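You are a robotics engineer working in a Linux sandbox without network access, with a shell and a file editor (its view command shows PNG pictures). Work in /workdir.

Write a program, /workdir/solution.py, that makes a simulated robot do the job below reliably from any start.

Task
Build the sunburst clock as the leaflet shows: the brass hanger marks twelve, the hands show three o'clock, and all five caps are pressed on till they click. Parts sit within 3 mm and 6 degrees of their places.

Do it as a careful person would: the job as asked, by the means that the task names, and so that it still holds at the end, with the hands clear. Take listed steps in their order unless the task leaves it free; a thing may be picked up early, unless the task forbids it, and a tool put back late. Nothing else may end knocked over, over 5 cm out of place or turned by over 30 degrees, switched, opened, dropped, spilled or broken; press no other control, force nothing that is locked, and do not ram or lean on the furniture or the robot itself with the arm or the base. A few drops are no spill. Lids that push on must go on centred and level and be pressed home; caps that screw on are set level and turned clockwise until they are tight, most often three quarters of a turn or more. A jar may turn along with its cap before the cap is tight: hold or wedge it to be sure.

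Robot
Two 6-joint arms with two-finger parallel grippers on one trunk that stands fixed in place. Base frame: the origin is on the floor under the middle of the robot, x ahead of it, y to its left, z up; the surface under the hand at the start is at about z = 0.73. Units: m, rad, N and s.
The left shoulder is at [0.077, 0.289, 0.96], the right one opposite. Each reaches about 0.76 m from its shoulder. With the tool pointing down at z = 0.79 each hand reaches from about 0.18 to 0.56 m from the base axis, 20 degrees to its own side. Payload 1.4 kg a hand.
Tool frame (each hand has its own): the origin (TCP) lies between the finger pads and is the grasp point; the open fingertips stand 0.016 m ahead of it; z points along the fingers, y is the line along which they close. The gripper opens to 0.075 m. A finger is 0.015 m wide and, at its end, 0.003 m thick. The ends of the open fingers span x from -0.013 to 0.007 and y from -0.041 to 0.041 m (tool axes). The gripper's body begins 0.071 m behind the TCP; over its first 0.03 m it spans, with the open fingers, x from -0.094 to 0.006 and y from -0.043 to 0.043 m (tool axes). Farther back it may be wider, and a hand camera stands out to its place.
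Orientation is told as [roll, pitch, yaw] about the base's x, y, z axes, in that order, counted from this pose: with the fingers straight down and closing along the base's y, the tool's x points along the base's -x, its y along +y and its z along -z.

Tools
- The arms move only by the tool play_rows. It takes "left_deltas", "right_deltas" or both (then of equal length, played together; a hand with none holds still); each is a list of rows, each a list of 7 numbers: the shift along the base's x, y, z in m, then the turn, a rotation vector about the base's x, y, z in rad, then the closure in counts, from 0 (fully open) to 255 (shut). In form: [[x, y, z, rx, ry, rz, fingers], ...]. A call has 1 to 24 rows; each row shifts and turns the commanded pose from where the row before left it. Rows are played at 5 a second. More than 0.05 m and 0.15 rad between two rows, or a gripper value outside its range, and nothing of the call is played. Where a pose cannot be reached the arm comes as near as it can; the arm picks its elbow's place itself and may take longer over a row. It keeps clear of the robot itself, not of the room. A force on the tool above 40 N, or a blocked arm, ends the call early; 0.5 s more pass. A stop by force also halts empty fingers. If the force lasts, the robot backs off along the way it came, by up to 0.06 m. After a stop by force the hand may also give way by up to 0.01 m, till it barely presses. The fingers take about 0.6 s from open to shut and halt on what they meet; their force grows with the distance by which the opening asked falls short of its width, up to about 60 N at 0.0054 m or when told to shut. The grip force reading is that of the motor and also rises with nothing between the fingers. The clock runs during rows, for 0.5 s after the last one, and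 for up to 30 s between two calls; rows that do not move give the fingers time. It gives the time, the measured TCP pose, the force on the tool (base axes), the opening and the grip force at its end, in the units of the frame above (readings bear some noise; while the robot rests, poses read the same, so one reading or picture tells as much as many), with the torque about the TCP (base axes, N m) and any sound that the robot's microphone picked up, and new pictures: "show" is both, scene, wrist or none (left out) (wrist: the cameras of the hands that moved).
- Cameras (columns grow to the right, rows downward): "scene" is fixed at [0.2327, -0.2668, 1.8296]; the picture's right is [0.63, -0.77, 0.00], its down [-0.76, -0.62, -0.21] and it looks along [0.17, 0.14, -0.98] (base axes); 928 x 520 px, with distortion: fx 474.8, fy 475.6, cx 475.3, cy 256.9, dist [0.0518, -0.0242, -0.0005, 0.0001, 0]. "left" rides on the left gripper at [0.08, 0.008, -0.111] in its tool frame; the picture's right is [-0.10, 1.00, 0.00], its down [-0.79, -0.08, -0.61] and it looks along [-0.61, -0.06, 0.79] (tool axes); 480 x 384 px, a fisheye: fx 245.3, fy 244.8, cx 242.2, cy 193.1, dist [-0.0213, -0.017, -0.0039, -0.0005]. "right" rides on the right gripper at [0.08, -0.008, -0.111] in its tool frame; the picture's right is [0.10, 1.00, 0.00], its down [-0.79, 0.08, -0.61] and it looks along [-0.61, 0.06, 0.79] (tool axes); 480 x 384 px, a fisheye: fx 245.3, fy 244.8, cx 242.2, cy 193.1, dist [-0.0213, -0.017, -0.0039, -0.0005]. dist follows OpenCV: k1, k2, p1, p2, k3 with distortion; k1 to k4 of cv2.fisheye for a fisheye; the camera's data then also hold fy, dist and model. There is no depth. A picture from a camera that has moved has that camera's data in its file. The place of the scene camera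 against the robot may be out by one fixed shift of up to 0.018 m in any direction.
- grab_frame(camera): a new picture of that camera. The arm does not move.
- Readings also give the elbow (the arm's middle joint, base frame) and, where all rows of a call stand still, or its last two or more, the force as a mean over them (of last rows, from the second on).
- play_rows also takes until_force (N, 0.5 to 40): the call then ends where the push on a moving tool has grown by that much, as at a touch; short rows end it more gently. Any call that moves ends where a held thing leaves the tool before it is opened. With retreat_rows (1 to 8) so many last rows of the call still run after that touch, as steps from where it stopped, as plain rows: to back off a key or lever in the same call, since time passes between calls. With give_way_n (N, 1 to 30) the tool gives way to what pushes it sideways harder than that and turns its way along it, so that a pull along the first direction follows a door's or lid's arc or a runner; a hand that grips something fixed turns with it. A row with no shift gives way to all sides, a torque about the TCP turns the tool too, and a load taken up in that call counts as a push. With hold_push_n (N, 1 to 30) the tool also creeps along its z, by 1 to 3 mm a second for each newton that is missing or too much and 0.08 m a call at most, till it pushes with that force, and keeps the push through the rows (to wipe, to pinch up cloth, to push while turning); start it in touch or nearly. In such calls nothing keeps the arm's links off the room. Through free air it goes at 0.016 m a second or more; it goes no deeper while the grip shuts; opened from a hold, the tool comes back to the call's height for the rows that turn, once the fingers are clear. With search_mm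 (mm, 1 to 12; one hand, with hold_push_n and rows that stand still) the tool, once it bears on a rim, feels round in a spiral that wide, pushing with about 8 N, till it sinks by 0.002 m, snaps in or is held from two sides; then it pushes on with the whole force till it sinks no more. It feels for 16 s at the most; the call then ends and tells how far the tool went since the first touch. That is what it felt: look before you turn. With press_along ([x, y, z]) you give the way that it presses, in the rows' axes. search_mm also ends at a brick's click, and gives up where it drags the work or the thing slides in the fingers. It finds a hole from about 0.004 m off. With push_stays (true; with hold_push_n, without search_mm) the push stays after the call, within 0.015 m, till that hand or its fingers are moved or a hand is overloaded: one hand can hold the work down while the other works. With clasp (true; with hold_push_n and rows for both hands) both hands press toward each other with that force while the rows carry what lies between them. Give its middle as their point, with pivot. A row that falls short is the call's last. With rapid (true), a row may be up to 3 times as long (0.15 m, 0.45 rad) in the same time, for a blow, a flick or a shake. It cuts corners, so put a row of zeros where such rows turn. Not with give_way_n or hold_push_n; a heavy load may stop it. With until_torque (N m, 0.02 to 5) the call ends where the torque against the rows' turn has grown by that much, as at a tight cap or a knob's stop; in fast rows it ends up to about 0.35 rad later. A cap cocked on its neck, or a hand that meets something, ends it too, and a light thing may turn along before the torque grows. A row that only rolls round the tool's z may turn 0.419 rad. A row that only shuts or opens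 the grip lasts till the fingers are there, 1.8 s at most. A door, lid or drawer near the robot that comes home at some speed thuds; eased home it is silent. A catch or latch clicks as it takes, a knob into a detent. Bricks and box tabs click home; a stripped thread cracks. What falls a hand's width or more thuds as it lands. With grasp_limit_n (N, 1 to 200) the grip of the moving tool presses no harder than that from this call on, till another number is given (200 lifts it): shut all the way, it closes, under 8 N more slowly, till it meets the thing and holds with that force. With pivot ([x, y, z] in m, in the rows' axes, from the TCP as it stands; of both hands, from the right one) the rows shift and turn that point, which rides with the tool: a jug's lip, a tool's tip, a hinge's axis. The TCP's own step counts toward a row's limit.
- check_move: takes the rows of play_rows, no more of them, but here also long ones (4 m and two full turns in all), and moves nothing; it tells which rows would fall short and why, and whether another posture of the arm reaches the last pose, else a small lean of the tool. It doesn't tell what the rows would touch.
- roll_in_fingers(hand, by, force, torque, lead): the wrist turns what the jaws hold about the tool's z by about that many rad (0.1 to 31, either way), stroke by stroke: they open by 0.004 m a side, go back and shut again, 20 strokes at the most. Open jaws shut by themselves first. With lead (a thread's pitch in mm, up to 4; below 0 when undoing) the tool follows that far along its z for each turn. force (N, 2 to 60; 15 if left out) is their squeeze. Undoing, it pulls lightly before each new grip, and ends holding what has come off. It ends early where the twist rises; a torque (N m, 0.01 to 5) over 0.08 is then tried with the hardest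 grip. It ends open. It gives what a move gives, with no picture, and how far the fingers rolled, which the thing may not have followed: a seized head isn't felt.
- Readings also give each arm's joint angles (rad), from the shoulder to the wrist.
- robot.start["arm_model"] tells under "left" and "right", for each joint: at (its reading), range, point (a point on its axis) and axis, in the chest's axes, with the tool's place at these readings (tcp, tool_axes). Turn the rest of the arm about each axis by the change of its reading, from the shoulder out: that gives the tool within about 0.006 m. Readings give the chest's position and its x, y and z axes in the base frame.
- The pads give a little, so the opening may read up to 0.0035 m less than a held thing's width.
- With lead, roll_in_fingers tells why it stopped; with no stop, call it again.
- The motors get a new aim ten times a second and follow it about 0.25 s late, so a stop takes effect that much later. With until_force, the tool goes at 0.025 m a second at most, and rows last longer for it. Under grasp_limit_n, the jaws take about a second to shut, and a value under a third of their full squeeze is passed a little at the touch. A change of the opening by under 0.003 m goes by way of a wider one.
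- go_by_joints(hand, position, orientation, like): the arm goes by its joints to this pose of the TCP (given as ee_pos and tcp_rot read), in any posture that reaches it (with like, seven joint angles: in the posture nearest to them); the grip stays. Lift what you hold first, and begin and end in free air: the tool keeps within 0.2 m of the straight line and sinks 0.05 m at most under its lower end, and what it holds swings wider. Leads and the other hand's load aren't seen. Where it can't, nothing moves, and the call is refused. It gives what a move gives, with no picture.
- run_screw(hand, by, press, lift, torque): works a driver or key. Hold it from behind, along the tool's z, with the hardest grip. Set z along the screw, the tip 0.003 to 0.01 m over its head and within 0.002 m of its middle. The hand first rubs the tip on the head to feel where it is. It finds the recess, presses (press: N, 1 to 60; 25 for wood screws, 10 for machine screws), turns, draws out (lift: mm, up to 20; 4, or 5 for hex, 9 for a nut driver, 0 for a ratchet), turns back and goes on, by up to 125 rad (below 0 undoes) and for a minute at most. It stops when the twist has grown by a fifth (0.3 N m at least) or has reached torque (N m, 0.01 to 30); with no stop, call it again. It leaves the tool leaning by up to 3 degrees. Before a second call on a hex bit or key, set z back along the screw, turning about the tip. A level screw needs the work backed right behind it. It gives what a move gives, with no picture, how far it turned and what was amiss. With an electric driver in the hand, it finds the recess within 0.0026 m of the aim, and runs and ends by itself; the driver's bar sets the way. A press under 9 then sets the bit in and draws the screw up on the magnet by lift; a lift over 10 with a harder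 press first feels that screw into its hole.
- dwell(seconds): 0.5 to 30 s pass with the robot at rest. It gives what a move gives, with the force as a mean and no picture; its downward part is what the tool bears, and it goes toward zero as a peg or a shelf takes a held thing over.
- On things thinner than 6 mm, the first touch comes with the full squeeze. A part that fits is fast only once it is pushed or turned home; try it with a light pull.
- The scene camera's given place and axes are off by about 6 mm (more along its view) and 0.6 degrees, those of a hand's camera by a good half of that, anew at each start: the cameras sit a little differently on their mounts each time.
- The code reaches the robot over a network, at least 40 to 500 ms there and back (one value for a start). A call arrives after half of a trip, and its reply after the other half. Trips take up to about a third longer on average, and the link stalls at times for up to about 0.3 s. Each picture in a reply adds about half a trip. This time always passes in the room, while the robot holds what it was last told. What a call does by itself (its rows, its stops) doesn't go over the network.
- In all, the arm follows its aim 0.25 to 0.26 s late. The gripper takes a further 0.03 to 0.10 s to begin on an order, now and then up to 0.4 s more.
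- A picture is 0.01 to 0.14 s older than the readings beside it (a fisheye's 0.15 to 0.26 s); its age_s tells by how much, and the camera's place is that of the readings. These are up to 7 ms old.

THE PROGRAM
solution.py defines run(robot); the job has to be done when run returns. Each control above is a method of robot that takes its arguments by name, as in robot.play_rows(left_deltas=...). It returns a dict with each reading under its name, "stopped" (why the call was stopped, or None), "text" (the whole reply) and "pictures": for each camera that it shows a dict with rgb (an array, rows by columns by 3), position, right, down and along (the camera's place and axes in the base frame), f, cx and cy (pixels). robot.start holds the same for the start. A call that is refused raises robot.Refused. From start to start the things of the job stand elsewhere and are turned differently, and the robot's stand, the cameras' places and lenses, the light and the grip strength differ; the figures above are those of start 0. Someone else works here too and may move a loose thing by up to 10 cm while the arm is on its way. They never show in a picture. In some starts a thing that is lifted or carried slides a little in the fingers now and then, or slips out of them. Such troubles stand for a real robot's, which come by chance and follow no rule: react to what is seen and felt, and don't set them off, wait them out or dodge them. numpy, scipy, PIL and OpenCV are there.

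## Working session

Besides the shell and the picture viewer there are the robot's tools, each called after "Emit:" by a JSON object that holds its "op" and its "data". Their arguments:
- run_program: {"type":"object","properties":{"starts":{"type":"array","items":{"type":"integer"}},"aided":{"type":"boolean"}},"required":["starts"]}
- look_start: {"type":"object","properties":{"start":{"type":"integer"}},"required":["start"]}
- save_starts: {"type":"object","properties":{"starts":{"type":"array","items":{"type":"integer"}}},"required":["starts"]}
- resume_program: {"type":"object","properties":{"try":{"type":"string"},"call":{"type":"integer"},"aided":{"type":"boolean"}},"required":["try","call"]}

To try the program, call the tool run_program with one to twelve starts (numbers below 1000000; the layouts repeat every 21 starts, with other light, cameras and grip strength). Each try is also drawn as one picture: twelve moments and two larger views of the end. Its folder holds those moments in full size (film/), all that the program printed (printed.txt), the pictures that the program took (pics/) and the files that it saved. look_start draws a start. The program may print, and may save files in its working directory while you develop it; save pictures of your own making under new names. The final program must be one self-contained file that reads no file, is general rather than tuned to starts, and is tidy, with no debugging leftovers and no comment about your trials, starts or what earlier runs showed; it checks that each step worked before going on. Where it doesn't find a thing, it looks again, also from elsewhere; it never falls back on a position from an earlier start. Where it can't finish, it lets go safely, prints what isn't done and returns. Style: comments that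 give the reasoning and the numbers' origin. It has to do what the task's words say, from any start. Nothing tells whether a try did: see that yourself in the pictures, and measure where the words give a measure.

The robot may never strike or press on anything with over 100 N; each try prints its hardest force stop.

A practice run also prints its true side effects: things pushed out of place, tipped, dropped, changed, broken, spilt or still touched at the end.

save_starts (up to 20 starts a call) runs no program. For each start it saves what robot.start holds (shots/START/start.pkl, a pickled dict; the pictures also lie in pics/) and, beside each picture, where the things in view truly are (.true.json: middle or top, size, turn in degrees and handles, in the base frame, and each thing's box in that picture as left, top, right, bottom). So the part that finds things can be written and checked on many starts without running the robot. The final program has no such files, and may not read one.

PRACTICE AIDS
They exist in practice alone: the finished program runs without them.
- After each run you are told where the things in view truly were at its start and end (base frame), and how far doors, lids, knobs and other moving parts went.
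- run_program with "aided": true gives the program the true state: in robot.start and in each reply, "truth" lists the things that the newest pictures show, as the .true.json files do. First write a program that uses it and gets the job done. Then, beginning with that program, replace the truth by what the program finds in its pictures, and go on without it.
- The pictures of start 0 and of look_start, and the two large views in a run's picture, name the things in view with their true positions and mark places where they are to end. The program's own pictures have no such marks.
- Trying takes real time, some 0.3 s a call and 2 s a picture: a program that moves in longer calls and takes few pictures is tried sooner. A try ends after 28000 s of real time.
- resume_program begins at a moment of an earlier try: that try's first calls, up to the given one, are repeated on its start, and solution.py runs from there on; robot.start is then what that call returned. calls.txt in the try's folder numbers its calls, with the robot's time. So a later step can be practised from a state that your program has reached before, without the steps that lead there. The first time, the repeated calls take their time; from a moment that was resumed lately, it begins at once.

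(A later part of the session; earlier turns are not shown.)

```bash
cd /workdir; ls runs | tail -15; wc -l src/*.py
```

```text
019_start5
019_start7
019_start9
020_start10
020_start12
020_start16
020_start19
020_start2
020_start3
020_start4
020_start5
020_start6
020_start7
020_start8
020_start9
    87 src/10_geometry.py
    54 src/20_kinematics.py
    93 src/30_shapes.py
   115 src/35_models.py
   126 src/40_vision.py
   149 src/45_calibration.py
   304 src/50_world.py
   180 src/60_arm.py
   163 src/70_grasps.py
   635 src/80_job.py
  1906 total
```

```bash
cd /workdir; cat src/80_job.py
```

```text
# ---------------------------------------------------------------- the job

# Places to look from, about each shoulder: azimuth towards the other arm, radius, height over the table, lean, roll, tilt.
SURVEY = {"right": [(22, 0.36, 0.19, 12, 0, 0), (25, 0.40, 0.17, 12, 60, 0), (42, 0.44, 0.17, 15, 80, 0), (40, 0.27, 0.17, 0, 25, 0),
                    (5, 0.24, 0.17, -5, 0, 0), (-30, 0.24, 0.17, -5, 0, 0), (-62, 0.26, 0.17, 0, -25, 0), (-62, 0.45, 0.17, 15, -70, 0),
                    (-42, 0.49, 0.16, 22, -60, 0), (-20, 0.50, 0.15, 25, -50, 0), (-12, 0.50, 0.15, 25, 50, 0),
                    (8, 0.50, 0.15, 25, 60, 0), (25, 0.44, 0.13, 10, -50, 15)],
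          "left": [(40, 0.38, 0.19, 15, 0, 0), (50, 0.42, 0.17, 15, 45, 0), (52, 0.46, 0.15, 20, -30, -12), (30, 0.50, 0.15, 25, -50, 0),
                   (18, 0.50, 0.15, 25, 55, 0), (-5, 0.47, 0.17, 20, 55, 0), (-5, 0.27, 0.17, 0, 0, 0), (30, 0.24, 0.17, -5, 0, 0)]}
PARKED = (-35, 0.28, 0.2, 0, 0, 0)

# A part's place on the clock; `pin` is how far its pin or the arbor reaches above its underside there.
Goal = namedtuple("Goal", "name pose pin")


def leaflet_steps(clock):
    """The kinds in the leaflet's order, each with its places."""
    def on_pins(hours, seat, top):
        return [Goal(f"at {hour or 12}", clock @ hour_frame(hour) @ shift(PIN_CIRCLE, 0, seat), top - seat) for hour in hours]

    def on_arbor(hour, seat):
        return [Goal("on the arbor", clock @ hour_frame(hour) @ shift(z=seat * MM), ARBOR_TOP - seat * MM)]

    return [(PADAUK, on_pins((0, 3, 6, 9), FLOOR, TALL_PIN)), (MAPLE, on_pins((1, 4, 7, 10), FLOOR, SHORT_PIN)),
            (WALNUT, on_pins((2, 5, 8, 11), FLOOR, SHORT_PIN)), (CAP, on_pins((0, 3, 6, 9), DIAL, TALL_PIN)),
            (ROSETTE, on_arbor(0, 34)), (HOUR_HAND, on_arbor(3, 44)), (MINUTE_HAND, on_arbor(0, 53)), (CAP, on_arbor(0, 62))]


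def has_reached(part, goal):
    """A wedge's turn on its pin is set right by its neighbours; a hand's is not."""
    step = difference(part.pose, goal.pose)
    if part.kind is CAP:
        return part.snapped and norm(step[:2]) < 10 * MM
    # A picture tells a place to about 2 mm along its line of sight.
    return max(norm(step[:2]), abs(step[2])) < 3 * MM and (part.kind.is_round or abs(step[5]) < (4 if part.kind in HANDS else 9) * DEG)


def about_shoulder(arm, azimuth, radius, height, lean, roll, tilt):
    inward = DEG if arm.side == "right" else -DEG
    return shift(*arm.chain.root[:2]) @ rz(azimuth * inward) @ shift(radius, 0, TABLE + height) \
        @ ry(-lean * DEG) @ rx(tilt * inward) @ rz(roll * inward) @ DOWN


class Load:
    """A part in the fingers: its pose in the tool's frame as it was gripped, and as it was last seen."""

    def __init__(self, part, in_hand, width, fine):
        self.part, self.kind, self.width, self.fine = part, part.kind, width, fine
        self.gripped = self.in_hand = in_hand

    def tool_for(self, pose):
        return pose @ inverse(self.in_hand)


Plan = namedtuple("Plan", "cost part arm grasp width opening fine direct risk")


class Builder:
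    """Surveys the table and then fits part after part. The right arm fits, since the base stands before it;
    a part that it can't take in a grasp that suits the clock is first laid out afresh by either arm."""

    def __init__(self, robot):
        self.arms = [Arm(robot, "right"), Arm(robot, "left")]
        self.fitter, self.active = self.arms[0], None
        self.world = self.load = None
        self.tables = {kind: grasp_table(kind) for upright in KINDS for kind in upright.postures}
        self.last_place, self.chance = np.zeros(3), np.random.default_rng(0)

    # ------------------------------------------------------------ looking

    def survey(self):
        """Calibrates each arm on the board and the base, and maps the table from the same pictures."""
        board, views = None, []
        for arm in self.arms:
            arm.regain_command()
        for arm, other in (self.arms, self.arms[::-1]):
            other.follow(np.linspace(other.q, other.joints(about_shoulder(other, *PARKED)), 30), speed=0.2)
            own = []
            for place in SURVEY[arm.side]:
                arm.follow(np.linspace(arm.q, arm.chain.joints(about_shoulder(arm, *place)), 30), speed=0.2)
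                own.append(arm.photograph())
            calibration = arm.calibration
            calibration.learn_mount(own)
            board = rough_calibration(calibration, own, board)
            self.world = self.world or World(board)
            for _ in range(2):
                calibration.covariance = calibration.basis @ calibration.basis.T
                fits = [calibration.learn(view, self.world.landmarks, board, [(self.world.landmarks, board)]) for view in own]
            trace("calibrated", arm.side, calibration.errors[3:9] / DEG, np.array([fit.support if fit else 0 for fit in fits]))  #DBG
            arm.white = self.world.white(own)
            for view in own:
                view.white = arm.white
            views += own
            self.active = arm
        self.world.learn_surroundings(views)
        self.world.search(views, 0.35)

    def look(self, arm, resting_at=None):
        """Takes a picture, places the arm by the board and the base in it, and measures how the load sits in the fingers."""
        view, world, load = arm.photograph(), self.world, self.load
        held = [(load.kind.shape, arm.pose @ load.in_hand)] if load else []
        fit = arm.calibration.learn(view, world.landmarks, world.board, world.blockers(arm.pose[:3, 3]) + held)
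        before = arm.pose  #DBG
        arm.correction = view.pose @ inverse(arm.calibration.tool(view.q) @ arm.calibration.mount)
        trace("    look", fit and round(fit.support, 2), fit and fit.count, difference(arm.correction @ before, before) * SC)  #DBG
        known = len(world.parts)
        world.forget_moved(view, held)
        if resting_at is not None:
            load.gripped = inverse(arm.pose) @ shift(z=resting_at - (arm.pose @ load.gripped)[2, 3]) @ arm.pose @ load.gripped
        if load:
            self.measure_load(arm, view)
        elif len(world.parts) < known:
            world.search([view], 0.55)
        return view

    def measure_load(self, arm, view):
        load, tool = self.load, arm.pose
        axes = np.kron(np.eye(2), tool[:3, :3])

        def fit_from(in_hand, scale, height=np.inf):
            # The pads fix a part across their faces far better than along them.
            prior = axes @ spread(np.array([1.5, 0.7, 1]) * MM * scale, np.array([1.2, 2.5, 1.5]) * DEG * scale) @ axes.T
            prior -= np.outer(prior[2], prior[2]) / (prior[2, 2] + height ** 2)
            return fit_edges(view, load.kind.shape, tool @ in_hand, prior, self.world.blockers(tool[:3, 3]))

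        # A part's size in the picture tells its distance to 2 mm only; its height is known better from where it lay.
        fits = [fit_from(load.gripped, 1, 0.1 * MM)]
        # A cap mirrors what lies under it: its edges are faint, and they don't tell its tilt.
        if fits[0].support < (0.35 if load.kind.upright is CAP else 0.6):
            # The part has slid, swung between the pads, or turned until its sides lie on them.
            upward = inverse(load.gripped)[:3, :3].T[:, 2]
            turns = [(0, a, 0) for a in (-20, -10, 10, 20)] + [upward * a for a in (-24, -12, 12, 24)]
            starts = [load.in_hand, load.gripped]
            starts += [TIP @ nudge(np.eye(4), np.r_[0, 0, 0, turn] * DEG) @ inverse(TIP) @ load.gripped
                       for turn in turns if load.kind.upright is not CAP]
            fits += [fit_from(start, 2) for start in starts]
        fit = max(fits, key=lambda fit: fit.support + 0.06 * (fit is fits[0]))
        trace("    load", fits[0].support, fit.support, fit.count, difference(inverse(tool) @ fit.pose, load.gripped) * SC)  #DBG
        snap(view, "load", [(load.kind.shape, fit.pose, ()), (self.world.landmarks, self.world.board, self.world.blockers(tool[:3, 3]) + [(load.kind.shape, fit.pose)])], fit.pose[:3, 3])  #DBG
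        if fit.support > 0.35:
            load.in_hand = inverse(tool) @ fit.pose
            if fit is not fits[0]:
                load.gripped = load.in_hand

    def find(self, kind, most=None):
        """Looks for a missing part from so many places at the most, first from where its last place is best seen."""
        places = [(arm, about_shoulder(arm, *place)) for arm in self.arms for place in SURVEY[arm.side]]

        def remoteness(item):
            camera = item[1] @ item[0].calibration.mount
            return norm(hit_level(camera[:3, 3], camera[:3, 2] - 0.4 * camera[:3, 1], BOARD_TOP) - self.last_place)

        places.sort(key=remoteness)
        views, missing = [], self.world.missing(kind)
        for arm, place in (places[:3] + sorted(places[3:], key=lambda item: item[0] is not places[2][0]))[:most]:
            self.travel(arm, place)
            views.append(self.look(arm))
            self.world.search(views[-1:], 0.55)
            if self.world.missing(kind) < missing:
                return
        self.world.search(views, 0.35)

    def find_again(self, kind, view):
        """A part has slipped or has been moved; unknown, it could get in the way."""
        missing = self.world.missing(kind)
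        self.world.search([view], 0.55)
        if self.world.missing(kind) == missing > 0:
            self.find(kind, 3)

    def loose(self, kind):
        return [part for part in self.world.parts if part.kind.upright is kind and not part.fitted]

    # ------------------------------------------------------------ going from place to place

    def travel(self, arm, target):
        """Up, across and down, no higher than needed: a part that slips then has no long way to fall."""
        if self.active is not arm:
            self.park(self.active)
            self.active = arm
        arm.regain_command()
        arm.forget_place()
        obstacles, start = Obstacles(self.world.heights()), arm.pose
        carried = apply(self.load.in_hand, self.load.kind.tops[::4] * (1, 1, 0)) if self.load else TIP[None, :3, 3]
        for z in TABLE + np.arange(0.03, 0.25, 0.008):
            ends = np.array([arm.raised(start, z), arm.raised(target, z)])
            poses = arm.calibration.tool(np.linspace(*arm.joints(ends), 60))
            swing = arm.joints(shift(z=np.linspace(*ends[:, 2, 3], 60) - poses[:, 2, 3]) @ poses)
            swing[:, 2] = np.maximum(swing[:, 2], 0.1)
            poses = arm.calibration.tool(swing)
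            points = apply(poses, carried)
            # In motion the arm may hang 1 cm below its path.
            if min(obstacles.room(poses, arm.width, obstacles.far).min(), (points[..., 2] - obstacles.far[cells(points)]).min()) > 0.011:
                break
        paths = [arm.line(start, ends[0]), swing, arm.line(ends[1], target)]
        arm.follow(*[path for path in paths if abs(path[-1] - path[0]).max() > 0.003], speed=0.13 if self.load else 0.18)

    def park(self, arm):
        self.travel(arm, about_shoulder(arm, *PARKED))

    def rise(self, arm, by):
        arm.move(arm.raised(arm.pose, arm.pose[2, 3] + by))

    # ------------------------------------------------------------ choosing

    def near(self, part):
        return [arm for arm in self.arms if norm(part.middle[:2] - arm.chain.root[:2]) < 0.8]

    def fit_costs(self, kind, goals, in_hand, width, obstacles):
        """For each way of holding a part, the costs of its goals, and of each pose that looks the same there.
        A wedge may be let go up to 9 mm above its seat."""
        return np.stack([place_costs(self.fitter, shift(z=9 * MM * (kind in WEDGES)) @ turned(kind, goal.pose), in_hand, width,
                                     obstacles, goal.pin + 6 * MM, 1.5) for goal in goals], 1)

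    def grasp_values(self, kind, goals):
        """What remains to be paid after each grasp of a kind, if the part goes on at once."""
        table = self.tables[kind]
        values = np.where(table.fine, 0.0, np.inf)
        if kind is kind.upright and goals:
            obstacles = Obstacles(self.world.heights([part for part in self.world.parts if not part.fitted]))
            values[table.fine] = self.fit_costs(kind, goals, inverse(table.pose[table.fine]), table.width[table.fine], obstacles).min((1, 2))
        return values

    def plan(self, part, goals, without=()):
        """The cheapest way to take a part: straight to a goal, or to lay it out afresh, which costs 4 more.
        The cost of the picking alone is its risk."""
        table, obstacles = self.tables[part.kind], Obstacles(self.world.heights([part, *without]))
        values, plans = self.grasp_values(part.kind, goals), []
        upright = part.kind is part.kind.upright
        for arm in self.near(part):
            costs, openings = pick_costs(arm, turned(part.kind, part.pose), table, obstacles)
            grasps = turned(part.kind, np.eye(4)) @ table.pose[:, None]
            for other, grasp in part.tried:
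                step = difference(grasps, grasp)
                costs += 1.5 * (other is arm) * np.exp(-norm(step[..., 3:]) / 0.25)
            onward = values + (0 if upright else 4) if goals and (arm is self.fitter or not upright) else np.inf + values
            aside = (4 if upright else 8) + 3 * part.moves
            total = costs + np.minimum(onward, aside)[:, None] + 0.3 * (arm is not self.active)
            n, k = np.unravel_index(total.argmin(), total.shape)
            plans.append(Plan(total[n, k], part, arm, grasps[n, k], table.width[n], openings[n, k], table.fine[n],
                              upright and onward[n] < aside, costs[n, k]))
        return min(plans, key=lambda plan: plan.cost, default=Plan(np.inf, part, *[None] * 6, np.inf))

    def advance(self, kind, goals):
        """One move towards fitting a part of a kind; a goal that is reached leaves the list."""
        if not self.loose(kind):
            self.find(kind)
        if not self.loose(kind):
            raise Trouble(f"no loose {kind.name} is to be seen")
        for part, (n, goal) in product(self.loose(kind), enumerate(goals)):
            if has_reached(part, goal):
                trace("DONE", kind.name, goal.name, difference(part.pose, goal.pose) * SC)  #DBG
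                part.fitted = True
                return goals.pop(n)
        # A part that has gone astray on the clock comes first, and one that was seen poorly comes last.
        plan = min((self.plan(part, goals) for part in self.loose(kind)), key=lambda plan: min(plan.cost, 30)
                   + 6 * max(0, 0.5 - plan.part.quality) - 8 * (self.world.base_distance[cells(plan.part.middle)] < BASE_RADIUS))
        if plan.risk > 6 and self.set_free(plan):
            return
        if np.isinf(plan.cost):
            plan.part.quality *= 0.7
            self.find(kind, 2)
            raise Trouble(f"the {kind.name} is out of reach")
        if self.pick(plan) and not (plan.direct and self.fit(goals)):
< truncated lines 266-371 >
...nite(costs)
        useful = np.isfinite(values)
        picks = place_costs(self.fitter, lying[ok], inverse(table.pose[useful]), table.width[useful] + 6 * MM, obstacles, 15 * MM, 1.5)
        onward[ok] = (picks + (table.cost + values)[useful, None]).min(0, initial=10)
        costs += onward.min(1, keepdims=True) if kind.is_round else onward
        if not np.isfinite(costs.min(initial=np.inf)):
            raise Trouble(f"there is no room to put down the {kind.name}")
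        best = np.unravel_index(costs.argmin(), costs.shape)
        trace("LAY", kind.name, spots[best[0]] * 1e3, "cost", costs[best], "onward", onward[best], "spare", spare[best] * 1e3)  #DBG
        self.travel(arm, load.tool_for(shift(z=20 * MM) @ poses[best]))
        self.look(arm)
        arm.move(load.tool_for(poses[best]), 0.04)
        arm.settle(load.tool_for(poses[best]), 5 * MM, 1.5 * MM, 2)
        lying = shift(*-arm.miss(load.tool_for(poses[best]))[:2]) @ lying[best]
        part = self.release(arm, kind, lying)
        part.moves += kind is load.kind
        self.last_place = part.middle

    def shove(self, part, risk):
        """Slides or turns a part with the shut fingertips, to where it is safer to grip, or else nearer. False if nothing helps."""
        kind, heights = part.kind, self.world.heights([part])
        obstacles, level = Obstacles(heights), shift(*part.pose[:2, 3]) @ rz(heading(part.pose))
        underside = apply(inverse(level) @ part.pose, kind.tops[::3] * (1, 1, 0))

        def badness(pose, risk):
            return min(risk, 15) + 40 * min(norm(apply(pose, np.r_[kind.middle, 0])[:2] - arm.chain.root[:2]) for arm in self.arms)

        options = []
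        for contact, direction, poses in shoves(kind):
            frames = level @ poses
            points = apply(frames, underside)
            # It may slide on over a step that it already rests on, but not up a new one.
            free = (heights[cells(points)] < np.maximum(points[..., 2], heights[cells(points[0])].max()) + MM).all(1)
            last = np.cumprod(free).sum() - 1
            for n in range(last, 2, -4):
                pose = (resting_poses(kind, frames[n], heights) or [frames[n]])[0]
                after = min(pick_costs(arm, turned(kind, pose), self.tables[kind], obstacles)[0].min() for arm in self.near(part))
                # After a shove that failed, chance has a say, so that another one is tried.
                gain = badness(part.pose, risk) - badness(pose, after) - 0.15 * n - 2 * len(part.tried) * self.chance.random()
                options += [(gain, frames[:n + 1], contact, direction)] * bool(after < risk - 1 or np.isinf(risk))
        for gain, frames, contact, direction in sorted(options, key=lambda option: -option[0]):
            # Behind a far edge the leaning fingers come to rest on that edge, and hook it.
            for (behind, resting), arm in product(np.array([(11, 2.5), (6, 5)]) * MM, self.near(part)):
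                tips = apply(frames, np.r_[contact - behind * direction, 0][None])[:, 0]
                tips[:, 2] = max(part.pose[2, 3], self.world.ground[cells(tips)].max() - MM) + max(kind.height - 11 * MM, 0)
                tools, costs = touch_poses(arm, tips[0])
                paths = shift(*(tips - tips[0]).T)[:, None] @ tools
                ends = shift(z=resting) @ paths[np.linspace(0, len(tips) - 1, len(tips) // 4 + 2).astype(int)]
                costs = costs + (effort(arm, ends, 10 * MM) + np.where(obstacles.room(ends, 0.0) > 0, 0, np.inf)).max(0)
                if np.isfinite(costs.min()):
                    trace("SHOVE", kind.name, part.middle * 1e3, arm.side, "risk", risk, "gain", gain, difference(frames[-1], frames[0])[[0, 1, 5]] * SC[[0, 1, 5]], behind * 1e3, "lean", 180 - slope(tools[costs.argmin()]) / DEG, costs.min())  #DBG
                    self.push_along(arm, part, paths[:, costs.argmin()], frames[-1] @ inverse(frames[0]))
                    return True
        return False

    def push_along(self, arm, part, path, motion):
        before = part.pose
        self.travel(arm, shift(z=19 * MM) @ path[0])
        arm.grip(20)
        if not self.confirm(arm, part):
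            return
        path, before = shift(*(part.pose - before)[:2, 3]) @ path, part.pose
        part.tried.append((arm, inverse(part.pose) @ path[0]))
        arm.settle(shift(z=15 * MM) @ path[0], 2 * MM, 4 * MM, 2)
        arm.follow(arm.line(arm.pose, path[0]), arm.joints(path), speed=0.035)
        # Where the fingers bear on the part or the table, friction holds the soft arm back.
        for pull in (1.5, 3):
            behind = arm.miss(path[-1]) * (1, 1, 0)
            trace("   behind", arm.miss(path[-1]) * 1e3)  #DBG
            if norm(behind) > 7 * MM:
                arm.move(path[-1], 0.035, pull * unit(behind))
        # The fingers back away, so as not to take the part along as they rise.
        arm.move(arm.raised(shift(*4 * MM * unit(path[-2, :3, 3] - path[-1, :3, 3])) @ arm.pose, arm.pose[2, 3] + 25 * MM))
        part.pose = motion @ part.pose
        arm.open(50 * MM)
        self.confirm(arm, part)
        if part in self.world.parts and norm(part.pose[:2, 3] - before[:2, 3]) + 0.03 * abs(heading(inverse(before) @ part.pose)) > 0.012:
            part.tried = []

    # ------------------------------------------------------------ fitting

    def offset(self, pose):
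        """The load's shift and turn from a pose, in that pose's axes."""
        return difference(inverse(pose) @ self.fitter.pose @ self.load.in_hand, np.eye(4))

    def hover(self, pose):
        """Brings the load to a pose by eye; a hole is only 0.55 mm wider than its pin all round."""
        for _ in range(3):
            self.fitter.settle(self.load.tool_for(pose), 0.5 * MM, 0.9 * MM)
            self.look(self.fitter)
            if norm(self.offset(pose)[:2]) < 0.7 * MM:
                break
        trace("   hover", self.offset(pose) * SC)  #DBG

    def fit(self, goals):
        """Sets the load on its pin and lets go. False if it is held in a way that suits no goal, or won't go on."""
        arm, load, world = self.fitter, self.load, self.world
        costs = self.fit_costs(load.kind, goals, load.in_hand[None], load.width, Obstacles(world.heights()))[0]
        costs += 0.15 * norm(difference(np.array([load.tool_for(turned(load.kind, goal.pose)) for goal in goals]), arm.pose)[..., 3:])
        if np.isinf(costs.min()):
            return False
        g, k = np.unravel_index(costs.argmin(), costs.shape)
        seat, pin = turned(load.kind, goals[g].pose)[k], goals[g].pin
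        trace("FIT", load.kind.name, goals[g].name, costs.min())  #DBG
        self.last_place = seat[:3, 3]
        if not (self.drop_in if load.kind in (MAPLE, WALNUT) else self.thread)(seat, pin):
            self.rise(arm, 20 * MM)
            load.part.moves -= 1
            return False
        part = self.release(arm, load.kind, seat)
        if not part.snapped:
            view = self.look(arm)
            seen = world.relocate(part, view)
            trace("   seat", seen.quality, difference(seen.pose, seat) * SC)  #DBG
            snap(view, "seat", [(part.kind.shape, seen.pose, ())], part.middle)  #DBG
            part.pose = seen.pose if seen.quality > 0.42 else seat
        return True

    def thread(self, seat, pin):
        """Tries the load on its pin, at the place seen and then round it, and takes it down to its seat."""
        arm, load = self.fitter, self.load
        # A picture leaves open how deep a cap sits in the fingers, and so where its hole is. Its rim is set on the pin first.
        first = shift(*4 * MM * (load.kind is CAP) * load.tool_for(seat)[:3, 1]) @ seat
        self.travel(arm, load.tool_for(first @ shift(z=pin + 7 * MM)))
        self.look(arm)
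        if load.kind is CAP:
            arm.settle(load.tool_for(first @ shift(z=pin + 4 * MM)), 1.2 * MM, 2 * MM, 2)
            self.back_off(seat, pin, min(self.lower(first, pin), 0))
        for aside in np.vstack([np.zeros((4, 2)), circle(0.9 * MM, 4), circle(1.6 * MM, 5)]):
            aim = seat @ shift(*aside)
            self.hover(aim @ shift(z=pin + 2.3 * MM))
            sunk = self.lower(aim, pin)
            # A cap goes only 2.5 mm onto its pin before it has to be pressed.
            if load.kind is CAP and sunk > 1.2 * MM and self.press_home():
                return True
            if load.kind is not CAP and sunk > 3.3 * MM:
                arm.move(load.tool_for(aim), 0.04)
                trace("   down", self.offset(seat) * SC)  #DBG
                return True
            self.back_off(seat, pin, sunk)
        return False

    def lower(self, aim, pin):
        """Sets the load down with about 2 N, and tells how far below the pin's top it has got."""
        self.fitter.step(self.load.tool_for(aim @ shift(z=pin - 6 * MM)), in_free_air=False)
        trace("   try sunk", (pin - self.offset(aim)[2]) * 1e3, self.offset(aim) * SC, self.fitter.reply["right_ft_force"])  #DBG
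        return pin - self.offset(aim)[2]

    def back_off(self, seat, pin, sunk):
        """Lifts the load off the pin. If it stood on top, that tells how deep it sits in the fingers."""
        if sunk < 1.2 * MM:
            self.look(self.fitter, resting_at=seat[2, 3] + pin)
        self.fitter.step(shift(z=max(sunk, 0) + 3.5 * MM) @ self.fitter.pose, in_free_air=False)

    def press_home(self):
        """A cap snaps on at 8 to 15 N. From about 25 N on the wrist folds, and the board may slide."""
        arm, start = self.fitter, self.fitter.pose
        for force in (10, 15, 20):
            if not arm.snapped:
                arm.move(start, force=(0, 0, -force))
                trace("   pressed", force, arm.miss(start) * 1e3, arm.reply["right_ft_force"], arm.snapped)  #DBG
        # The cap may have slid up in the fingers, and a light pull would take it off again.
        arm.move(start, force=(0, 0, -4 * arm.snapped))
        return arm.snapped

    def drop_in(self, seat, pin):
        """The fingers would meet the neighbours before a wedge is on its short pin. So it is let go just above the pin
        and nudged to and fro between the open fingers; if they then shut on nothing, it has dropped into place."""
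        arm, load = self.fitter, self.load
        beside = sum(np.sign(apply(inverse(seat), part.middle)[1]) for part in self.world.parts
                     if part.fitted and norm(part.pose[:3, 3] - seat[:3, 3]) < 0.05)
        clear = self.world.clock[2, 3] + DIAL + 1.5 * MM

        def above_neighbours(pose):
            return shift(z=max(0, clear - lowest_point(load.tool_for(pose), load.width))) @ pose

        # It comes down 15 mm further out, where the gap is 4 mm wider on each side, and slides in over the rim and the pin.
        entry, over_pin = seat @ shift(15 * MM, -1.5 * MM * beside), above_neighbours(seat @ shift(z=pin + 1.5 * MM))
        low = shift(z=over_pin[2, 3] - seat[2, 3] + 1.5 * MM) @ entry
        self.travel(arm, load.tool_for(shift(z=WEDGE_THICK + 6 * MM) @ entry))
        self.look(arm)
        arm.settle(load.tool_for(shift(z=WEDGE_THICK + 3 * MM) @ entry), 1.5 * MM, 2.5 * MM, 2)
        arm.move(load.tool_for(low), 0.03)
        arm.settle(load.tool_for(low), 3 * MM, 1.2 * MM, 2)
        trace("   slot", self.offset(low) * SC, self.offset(seat)[2] * 1e3)  #DBG
        if self.offset(seat)[2] > WEDGE_THICK - MM:
            return False
        arm.move(load.tool_for(shift(z=MM) @ over_pin), 0.02)
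        self.look(arm)
        # Beside the hole the pin holds the wedge up, with its point on the floor.
        perched = seat @ shift(z=pin) @ ry(-np.arcsin(pin / (PIN_CIRCLE - WEDGE_TIP)))
        for outward in np.array([0, 0, -0.8, 0.8, 0, -1.4, 1.4]) * MM:
            self.hover(shift(*outward * seat[:3, 0]) @ over_pin)
            arm.open(arm.width + 4.5 * MM)
            cage = shift(z=clear - lowest_point(arm.pose, arm.width)) @ arm.pose
            for across in np.array([1, -1, 0]) * (-beside or 1):
                arm.move(shift(*3.5 * MM * across * seat[:3, 1]) @ cage, 0.015)
                trace("      cage", (inverse(seat) @ arm.pose - inverse(seat) @ cage)[:3, 3] * 1e3)  #DBG
            arm.settle(cage, 2 * MM, 0.9 * MM, 2)
            arm.grip(15)
            trace("   drop", outward * 1e3, "width", arm.width * 1e3, arm.miss(cage) * 1e3)  #DBG
            if arm.width < 0.5 * load.width:
                return True
            across = load.in_hand[1, 3]
            load.gripped = load.in_hand = inverse(arm.pose) @ shift(*outward * seat[:3, 0]) @ perched
            load.gripped[1, 3] = across
            self.look(arm)
            trace("   perched", self.offset(seat) * SC)  #DBG
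            over_pin = above_neighbours(shift(z=1.5 * MM) @ perched)
        return False

    # ------------------------------------------------------------ all of it

    def recover(self):
        """After trouble: puts down what is still held, gets clear and looks round."""
        arm, load = self.active, self.load
        arm.regain_command()
        if load and arm.width > 0.4 * load.width and not arm.snapped:
            with suppress(Trouble):
                self.rise(arm, 20 * MM)
            with suppress(Trouble):
                self.lay_out(arm, [])
        if self.load and arm.width > 0.4 * load.width:
            corners = apply(arm.pose @ load.in_hand, load.kind.tops * (1, 1, 0))
            with suppress(Trouble):
                arm.move(shift(z=-(corners[:, 2] - self.world.heights()[cells(corners)]).min().clip(0)) @ arm.pose)
                self.release(arm, load.kind, arm.pose @ load.in_hand)
        lost, self.load = self.load, None
        with suppress(Trouble):
            arm.open(max(arm.width + 10 * MM, 30 * MM))
        if lost:
            self.last_place = arm.pose[:3, 3]
        with suppress(Trouble):
            self.rise(arm, 35 * MM)
        with suppress(Trouble):
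            arm.regain_command()
            view = self.look(arm)
            if lost:
                self.find_again(lost.kind.upright, view)

    def build(self):
        self.survey()
        steps = leaflet_steps(self.world.clock)
        self.world.seats = [(kind, goal.pose) for kind, goals in steps for goal in goals]
        for kind, goals in steps:
            for _ in range(8 * len(goals) + 8):
                if not goals:
                    break
                try:
                    self.advance(kind, goals)
                except Trouble as trouble:
                    print(str(trouble)[:90])
                    trace("TROUBLE", trouble)  #DBG
                    self.recover()
            if goals:
                break
        with suppress(Trouble):
            self.park(self.active)
        for kind, goals in steps:
            for goal in goals:
                print("Not done:", kind.name, goal.name)


def run(robot):
    Builder(robot).build()
```

```bash
cd /workdir; sed -n 262,375p src/80_job.py
```

```text
            plan.part.quality *= 0.7
            self.find(kind, 2)
            raise Trouble(f"the {kind.name} is out of reach")
        if self.pick(plan) and not (plan.direct and self.fit(goals)):
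            self.lay_out(plan.arm, goals)

    def set_free(self, plan):
        """A part that no safe grasp fits is either hemmed in by a neighbour, which is moved, or is shoved to a better place."""
        part = plan.part
        for other in self.world.parts:
            if other is not part and not other.fitted and other.kind not in HANDS and other.moves < 2 \
                    and norm(other.middle - part.middle) < 0.17 and self.plan(part, [], [other]).risk < 5:
                clearing = self.plan(other, [])
                if clearing.risk < 5:
                    if self.pick(clearing):
                        self.lay_out(clearing.arm, [], part)
                    return True
        return (part.kind not in HANDS or np.isinf(plan.risk)) and self.shove(part, plan.risk)

    # ------------------------------------------------------------ handling

    def confirm(self, arm, part):
        """Looks at a part from just above it. True if it lies as it was thought to."""
        known = list(self.world.parts)
        view = self.look(arm)
        seen = self.world.relocate(part, view)
        step = difference(seen.pose, part.pose)
        trace("   seen", seen.kind.name, seen.quality, step * SC)  #DBG
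        snap(view, "seen", [(seen.kind.shape, seen.pose, ())], part.middle)  #DBG
        self.last_place = part.middle
        if seen.quality < 0.42 or part not in self.world.parts:
            self.world.parts = [other for other in self.world.parts if other is not part]
            if not any(other.kind is part.kind and other not in known for other in self.world.parts):
                self.find_again(part.kind.upright, view)
            return False
        same = seen.kind is part.kind and norm(seen.middle - part.middle) < 6 * MM and norm(step[3:]) < 7 * DEG
        part.kind, part.pose, part.quality = seen.kind, seen.pose, seen.quality
        return same

    def pick(self, plan):
        arm, part = plan.arm, plan.part
        trace("PICK", part.kind.name, part.middle * 1e3, arm.side, "cost", plan.cost, "direct" * int(plan.direct), "fine" * int(plan.fine), "lean", 180 - slope(plan.grasp) / DEG, "turn", wrap(np.arctan2(plan.grasp[0, 1], plan.grasp[1, 1]), np.pi) / DEG, "w", plan.width * 1e3, plan.opening * 1e3)  #DBG
        part.tried.append((arm, plan.grasp))
        above = shift(z=part.kind.height + 8 * MM - (plan.grasp @ TIP)[2, 3])
        self.travel(arm, above @ part.pose @ plan.grasp)
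        arm.open(plan.opening)
        if not self.confirm(arm, part):
            part.tried.pop()
            return False
        target = part.pose @ plan.grasp
        arm.settle(shift(z=-5 * MM) @ above @ target, 1.5 * MM, 10 * MM, 2)
        arm.move(target, 0.04)
        if not arm.settle(target, 1.5 * MM, 1.2 * MM) and (norm(arm.miss(target)) > 5 * MM or arm.miss(target)[2] < -2 * MM):
            raise Trouble(f"the fingers didn't get down beside the {part.kind.name}")
        arm.grip(40 if part.kind is CAP else 20)
        arm.snapped = False
        in_hand = inverse(arm.pose) @ part.pose
        in_hand[1, 3] = inverse(plan.grasp)[1, 3]
        trace("   gripped", arm.width * 1e3, arm.miss(target) * 1e3)  #DBG
        if arm.width < 0.5 * plan.width:
            raise Trouble(f"the fingers missed the {part.kind.name}")
        if part.kind in HANDS:
            paint(self.world.fixed, prism(circle(13 * MM, 12), -BLOCK, 0), part.pose)
        self.world.parts.remove(part)
        self.load = Load(part, in_hand, plan.width, plan.fine)
        self.rise(arm, 18 * MM)
        self.look(arm)
        if arm.width < 0.4 * plan.width:
            raise Trouble(f"the {part.kind.name} was left behind")
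        return True

    def release(self, arm, kind, pose):
        """Lets go of the load, which is then taken to lie at a pose."""
        part, width = self.load.part, max(self.load.width, arm.width + 2 * MM)
        arm.move(arm.pose)
        arm.open(width + 8 * MM)
        part.kind, part.pose, part.snapped, part.tried, self.load = kind, pose, arm.snapped, [], None
        self.world.parts.append(part)
        self.rise(arm, 28 * MM)
        return part

    def lay_out(self, arm, goals, clear_of=None):
        """Puts the load down on a free, level spot from which the next grasp is easy; a cap is turned towards upright."""
        load, world = self.load, self.world
        kind, rest, result = load.kind, np.eye(4), np.eye(4)
        if load.fine and kind is not kind.upright:
            # Tipped by 70 degrees a cap falls the rest of a quarter turn by itself.
            rest = tipped(load.in_hand)
            corners = apply(rest, kind.corners)
            rest = shift(*-corners[:, :2].mean(0), -corners[:, 2].min()) @ rest
            crown = rest[:3, :3] @ kind.crown
            kind, result = CAP if crown[2] > 0.7 else LYING_CAP, rz(np.arctan2(crown[1], crown[0]))
        # If the part has rolled in the fingers, one of them may reach below it.
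        rest = shift(z=max(0, 2 * MM - lowest_point(load.tool_for(rest), load.width + 8 * MM))) @ rest
        heights = world.heights()
        uneven = (heights > world.ground) | ~world.in_play | (world.base_distance < 0.13) | (abs(world.board_depth) < CELL)
        room = cv2.distanceTransform((~uneven).astype(np.uint8), cv2.DIST_L2, 3) * CELL
        spots = np.dstack([MAP, world.ground])[::10, ::10][room[::10, ::10] > 0.02]
        spots = spots[np.all([abs(norm(spots[:, :2] - one.chain.root[:2]) - 0.42) < 0.16 for one in (arm, self.fitter)], 0)]
        frames = shift(*spots.T)[:, None] @ rz(np.arange(0, 360, 30) * DEG)
        lying = frames @ result @ shift(*-kind.middle)
        spare = room[cells(apply(lying, kind.tops[::6]))].min(-1)
        costs = np.where(spare > 5 * MM, 0.02 / (spare + 1e-6), np.inf) + 2 * norm(spots - arm.pose[:3, 3])[:, None] \
            + 0.5 * (spots[:, 2:] < BOARD_TOP)
        if clear_of:
            costs += 5 * (norm(spots - clear_of.middle) < 0.22)[:, None]
        poses, obstacles, ok = frames @ rest @ shift(*-load.kind.middle), Obstacles(heights), np.isfinite(costs)
        costs[ok] += place_costs(arm, poses[ok], load.in_hand[None], load.width, obstacles, 20 * MM, 0.3)[0]
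        table, values = self.tables[kind], self.grasp_values(kind, goals)
        onward, ok = np.full(costs.shape, 10.0), np.isfinite(costs)
        useful = np.isfinite(values)
        picks = place_costs(self.fitter, lying[ok], inverse(table.pose[useful]), table.width[useful] + 6 * MM, obstacles, 15 * MM, 1.5)
        onward[ok] = (picks + (table.cost + values)[useful, None]).min(0, initial=10)
        costs += onward.min(1, keepdims=True) if kind.is_round else onward
```

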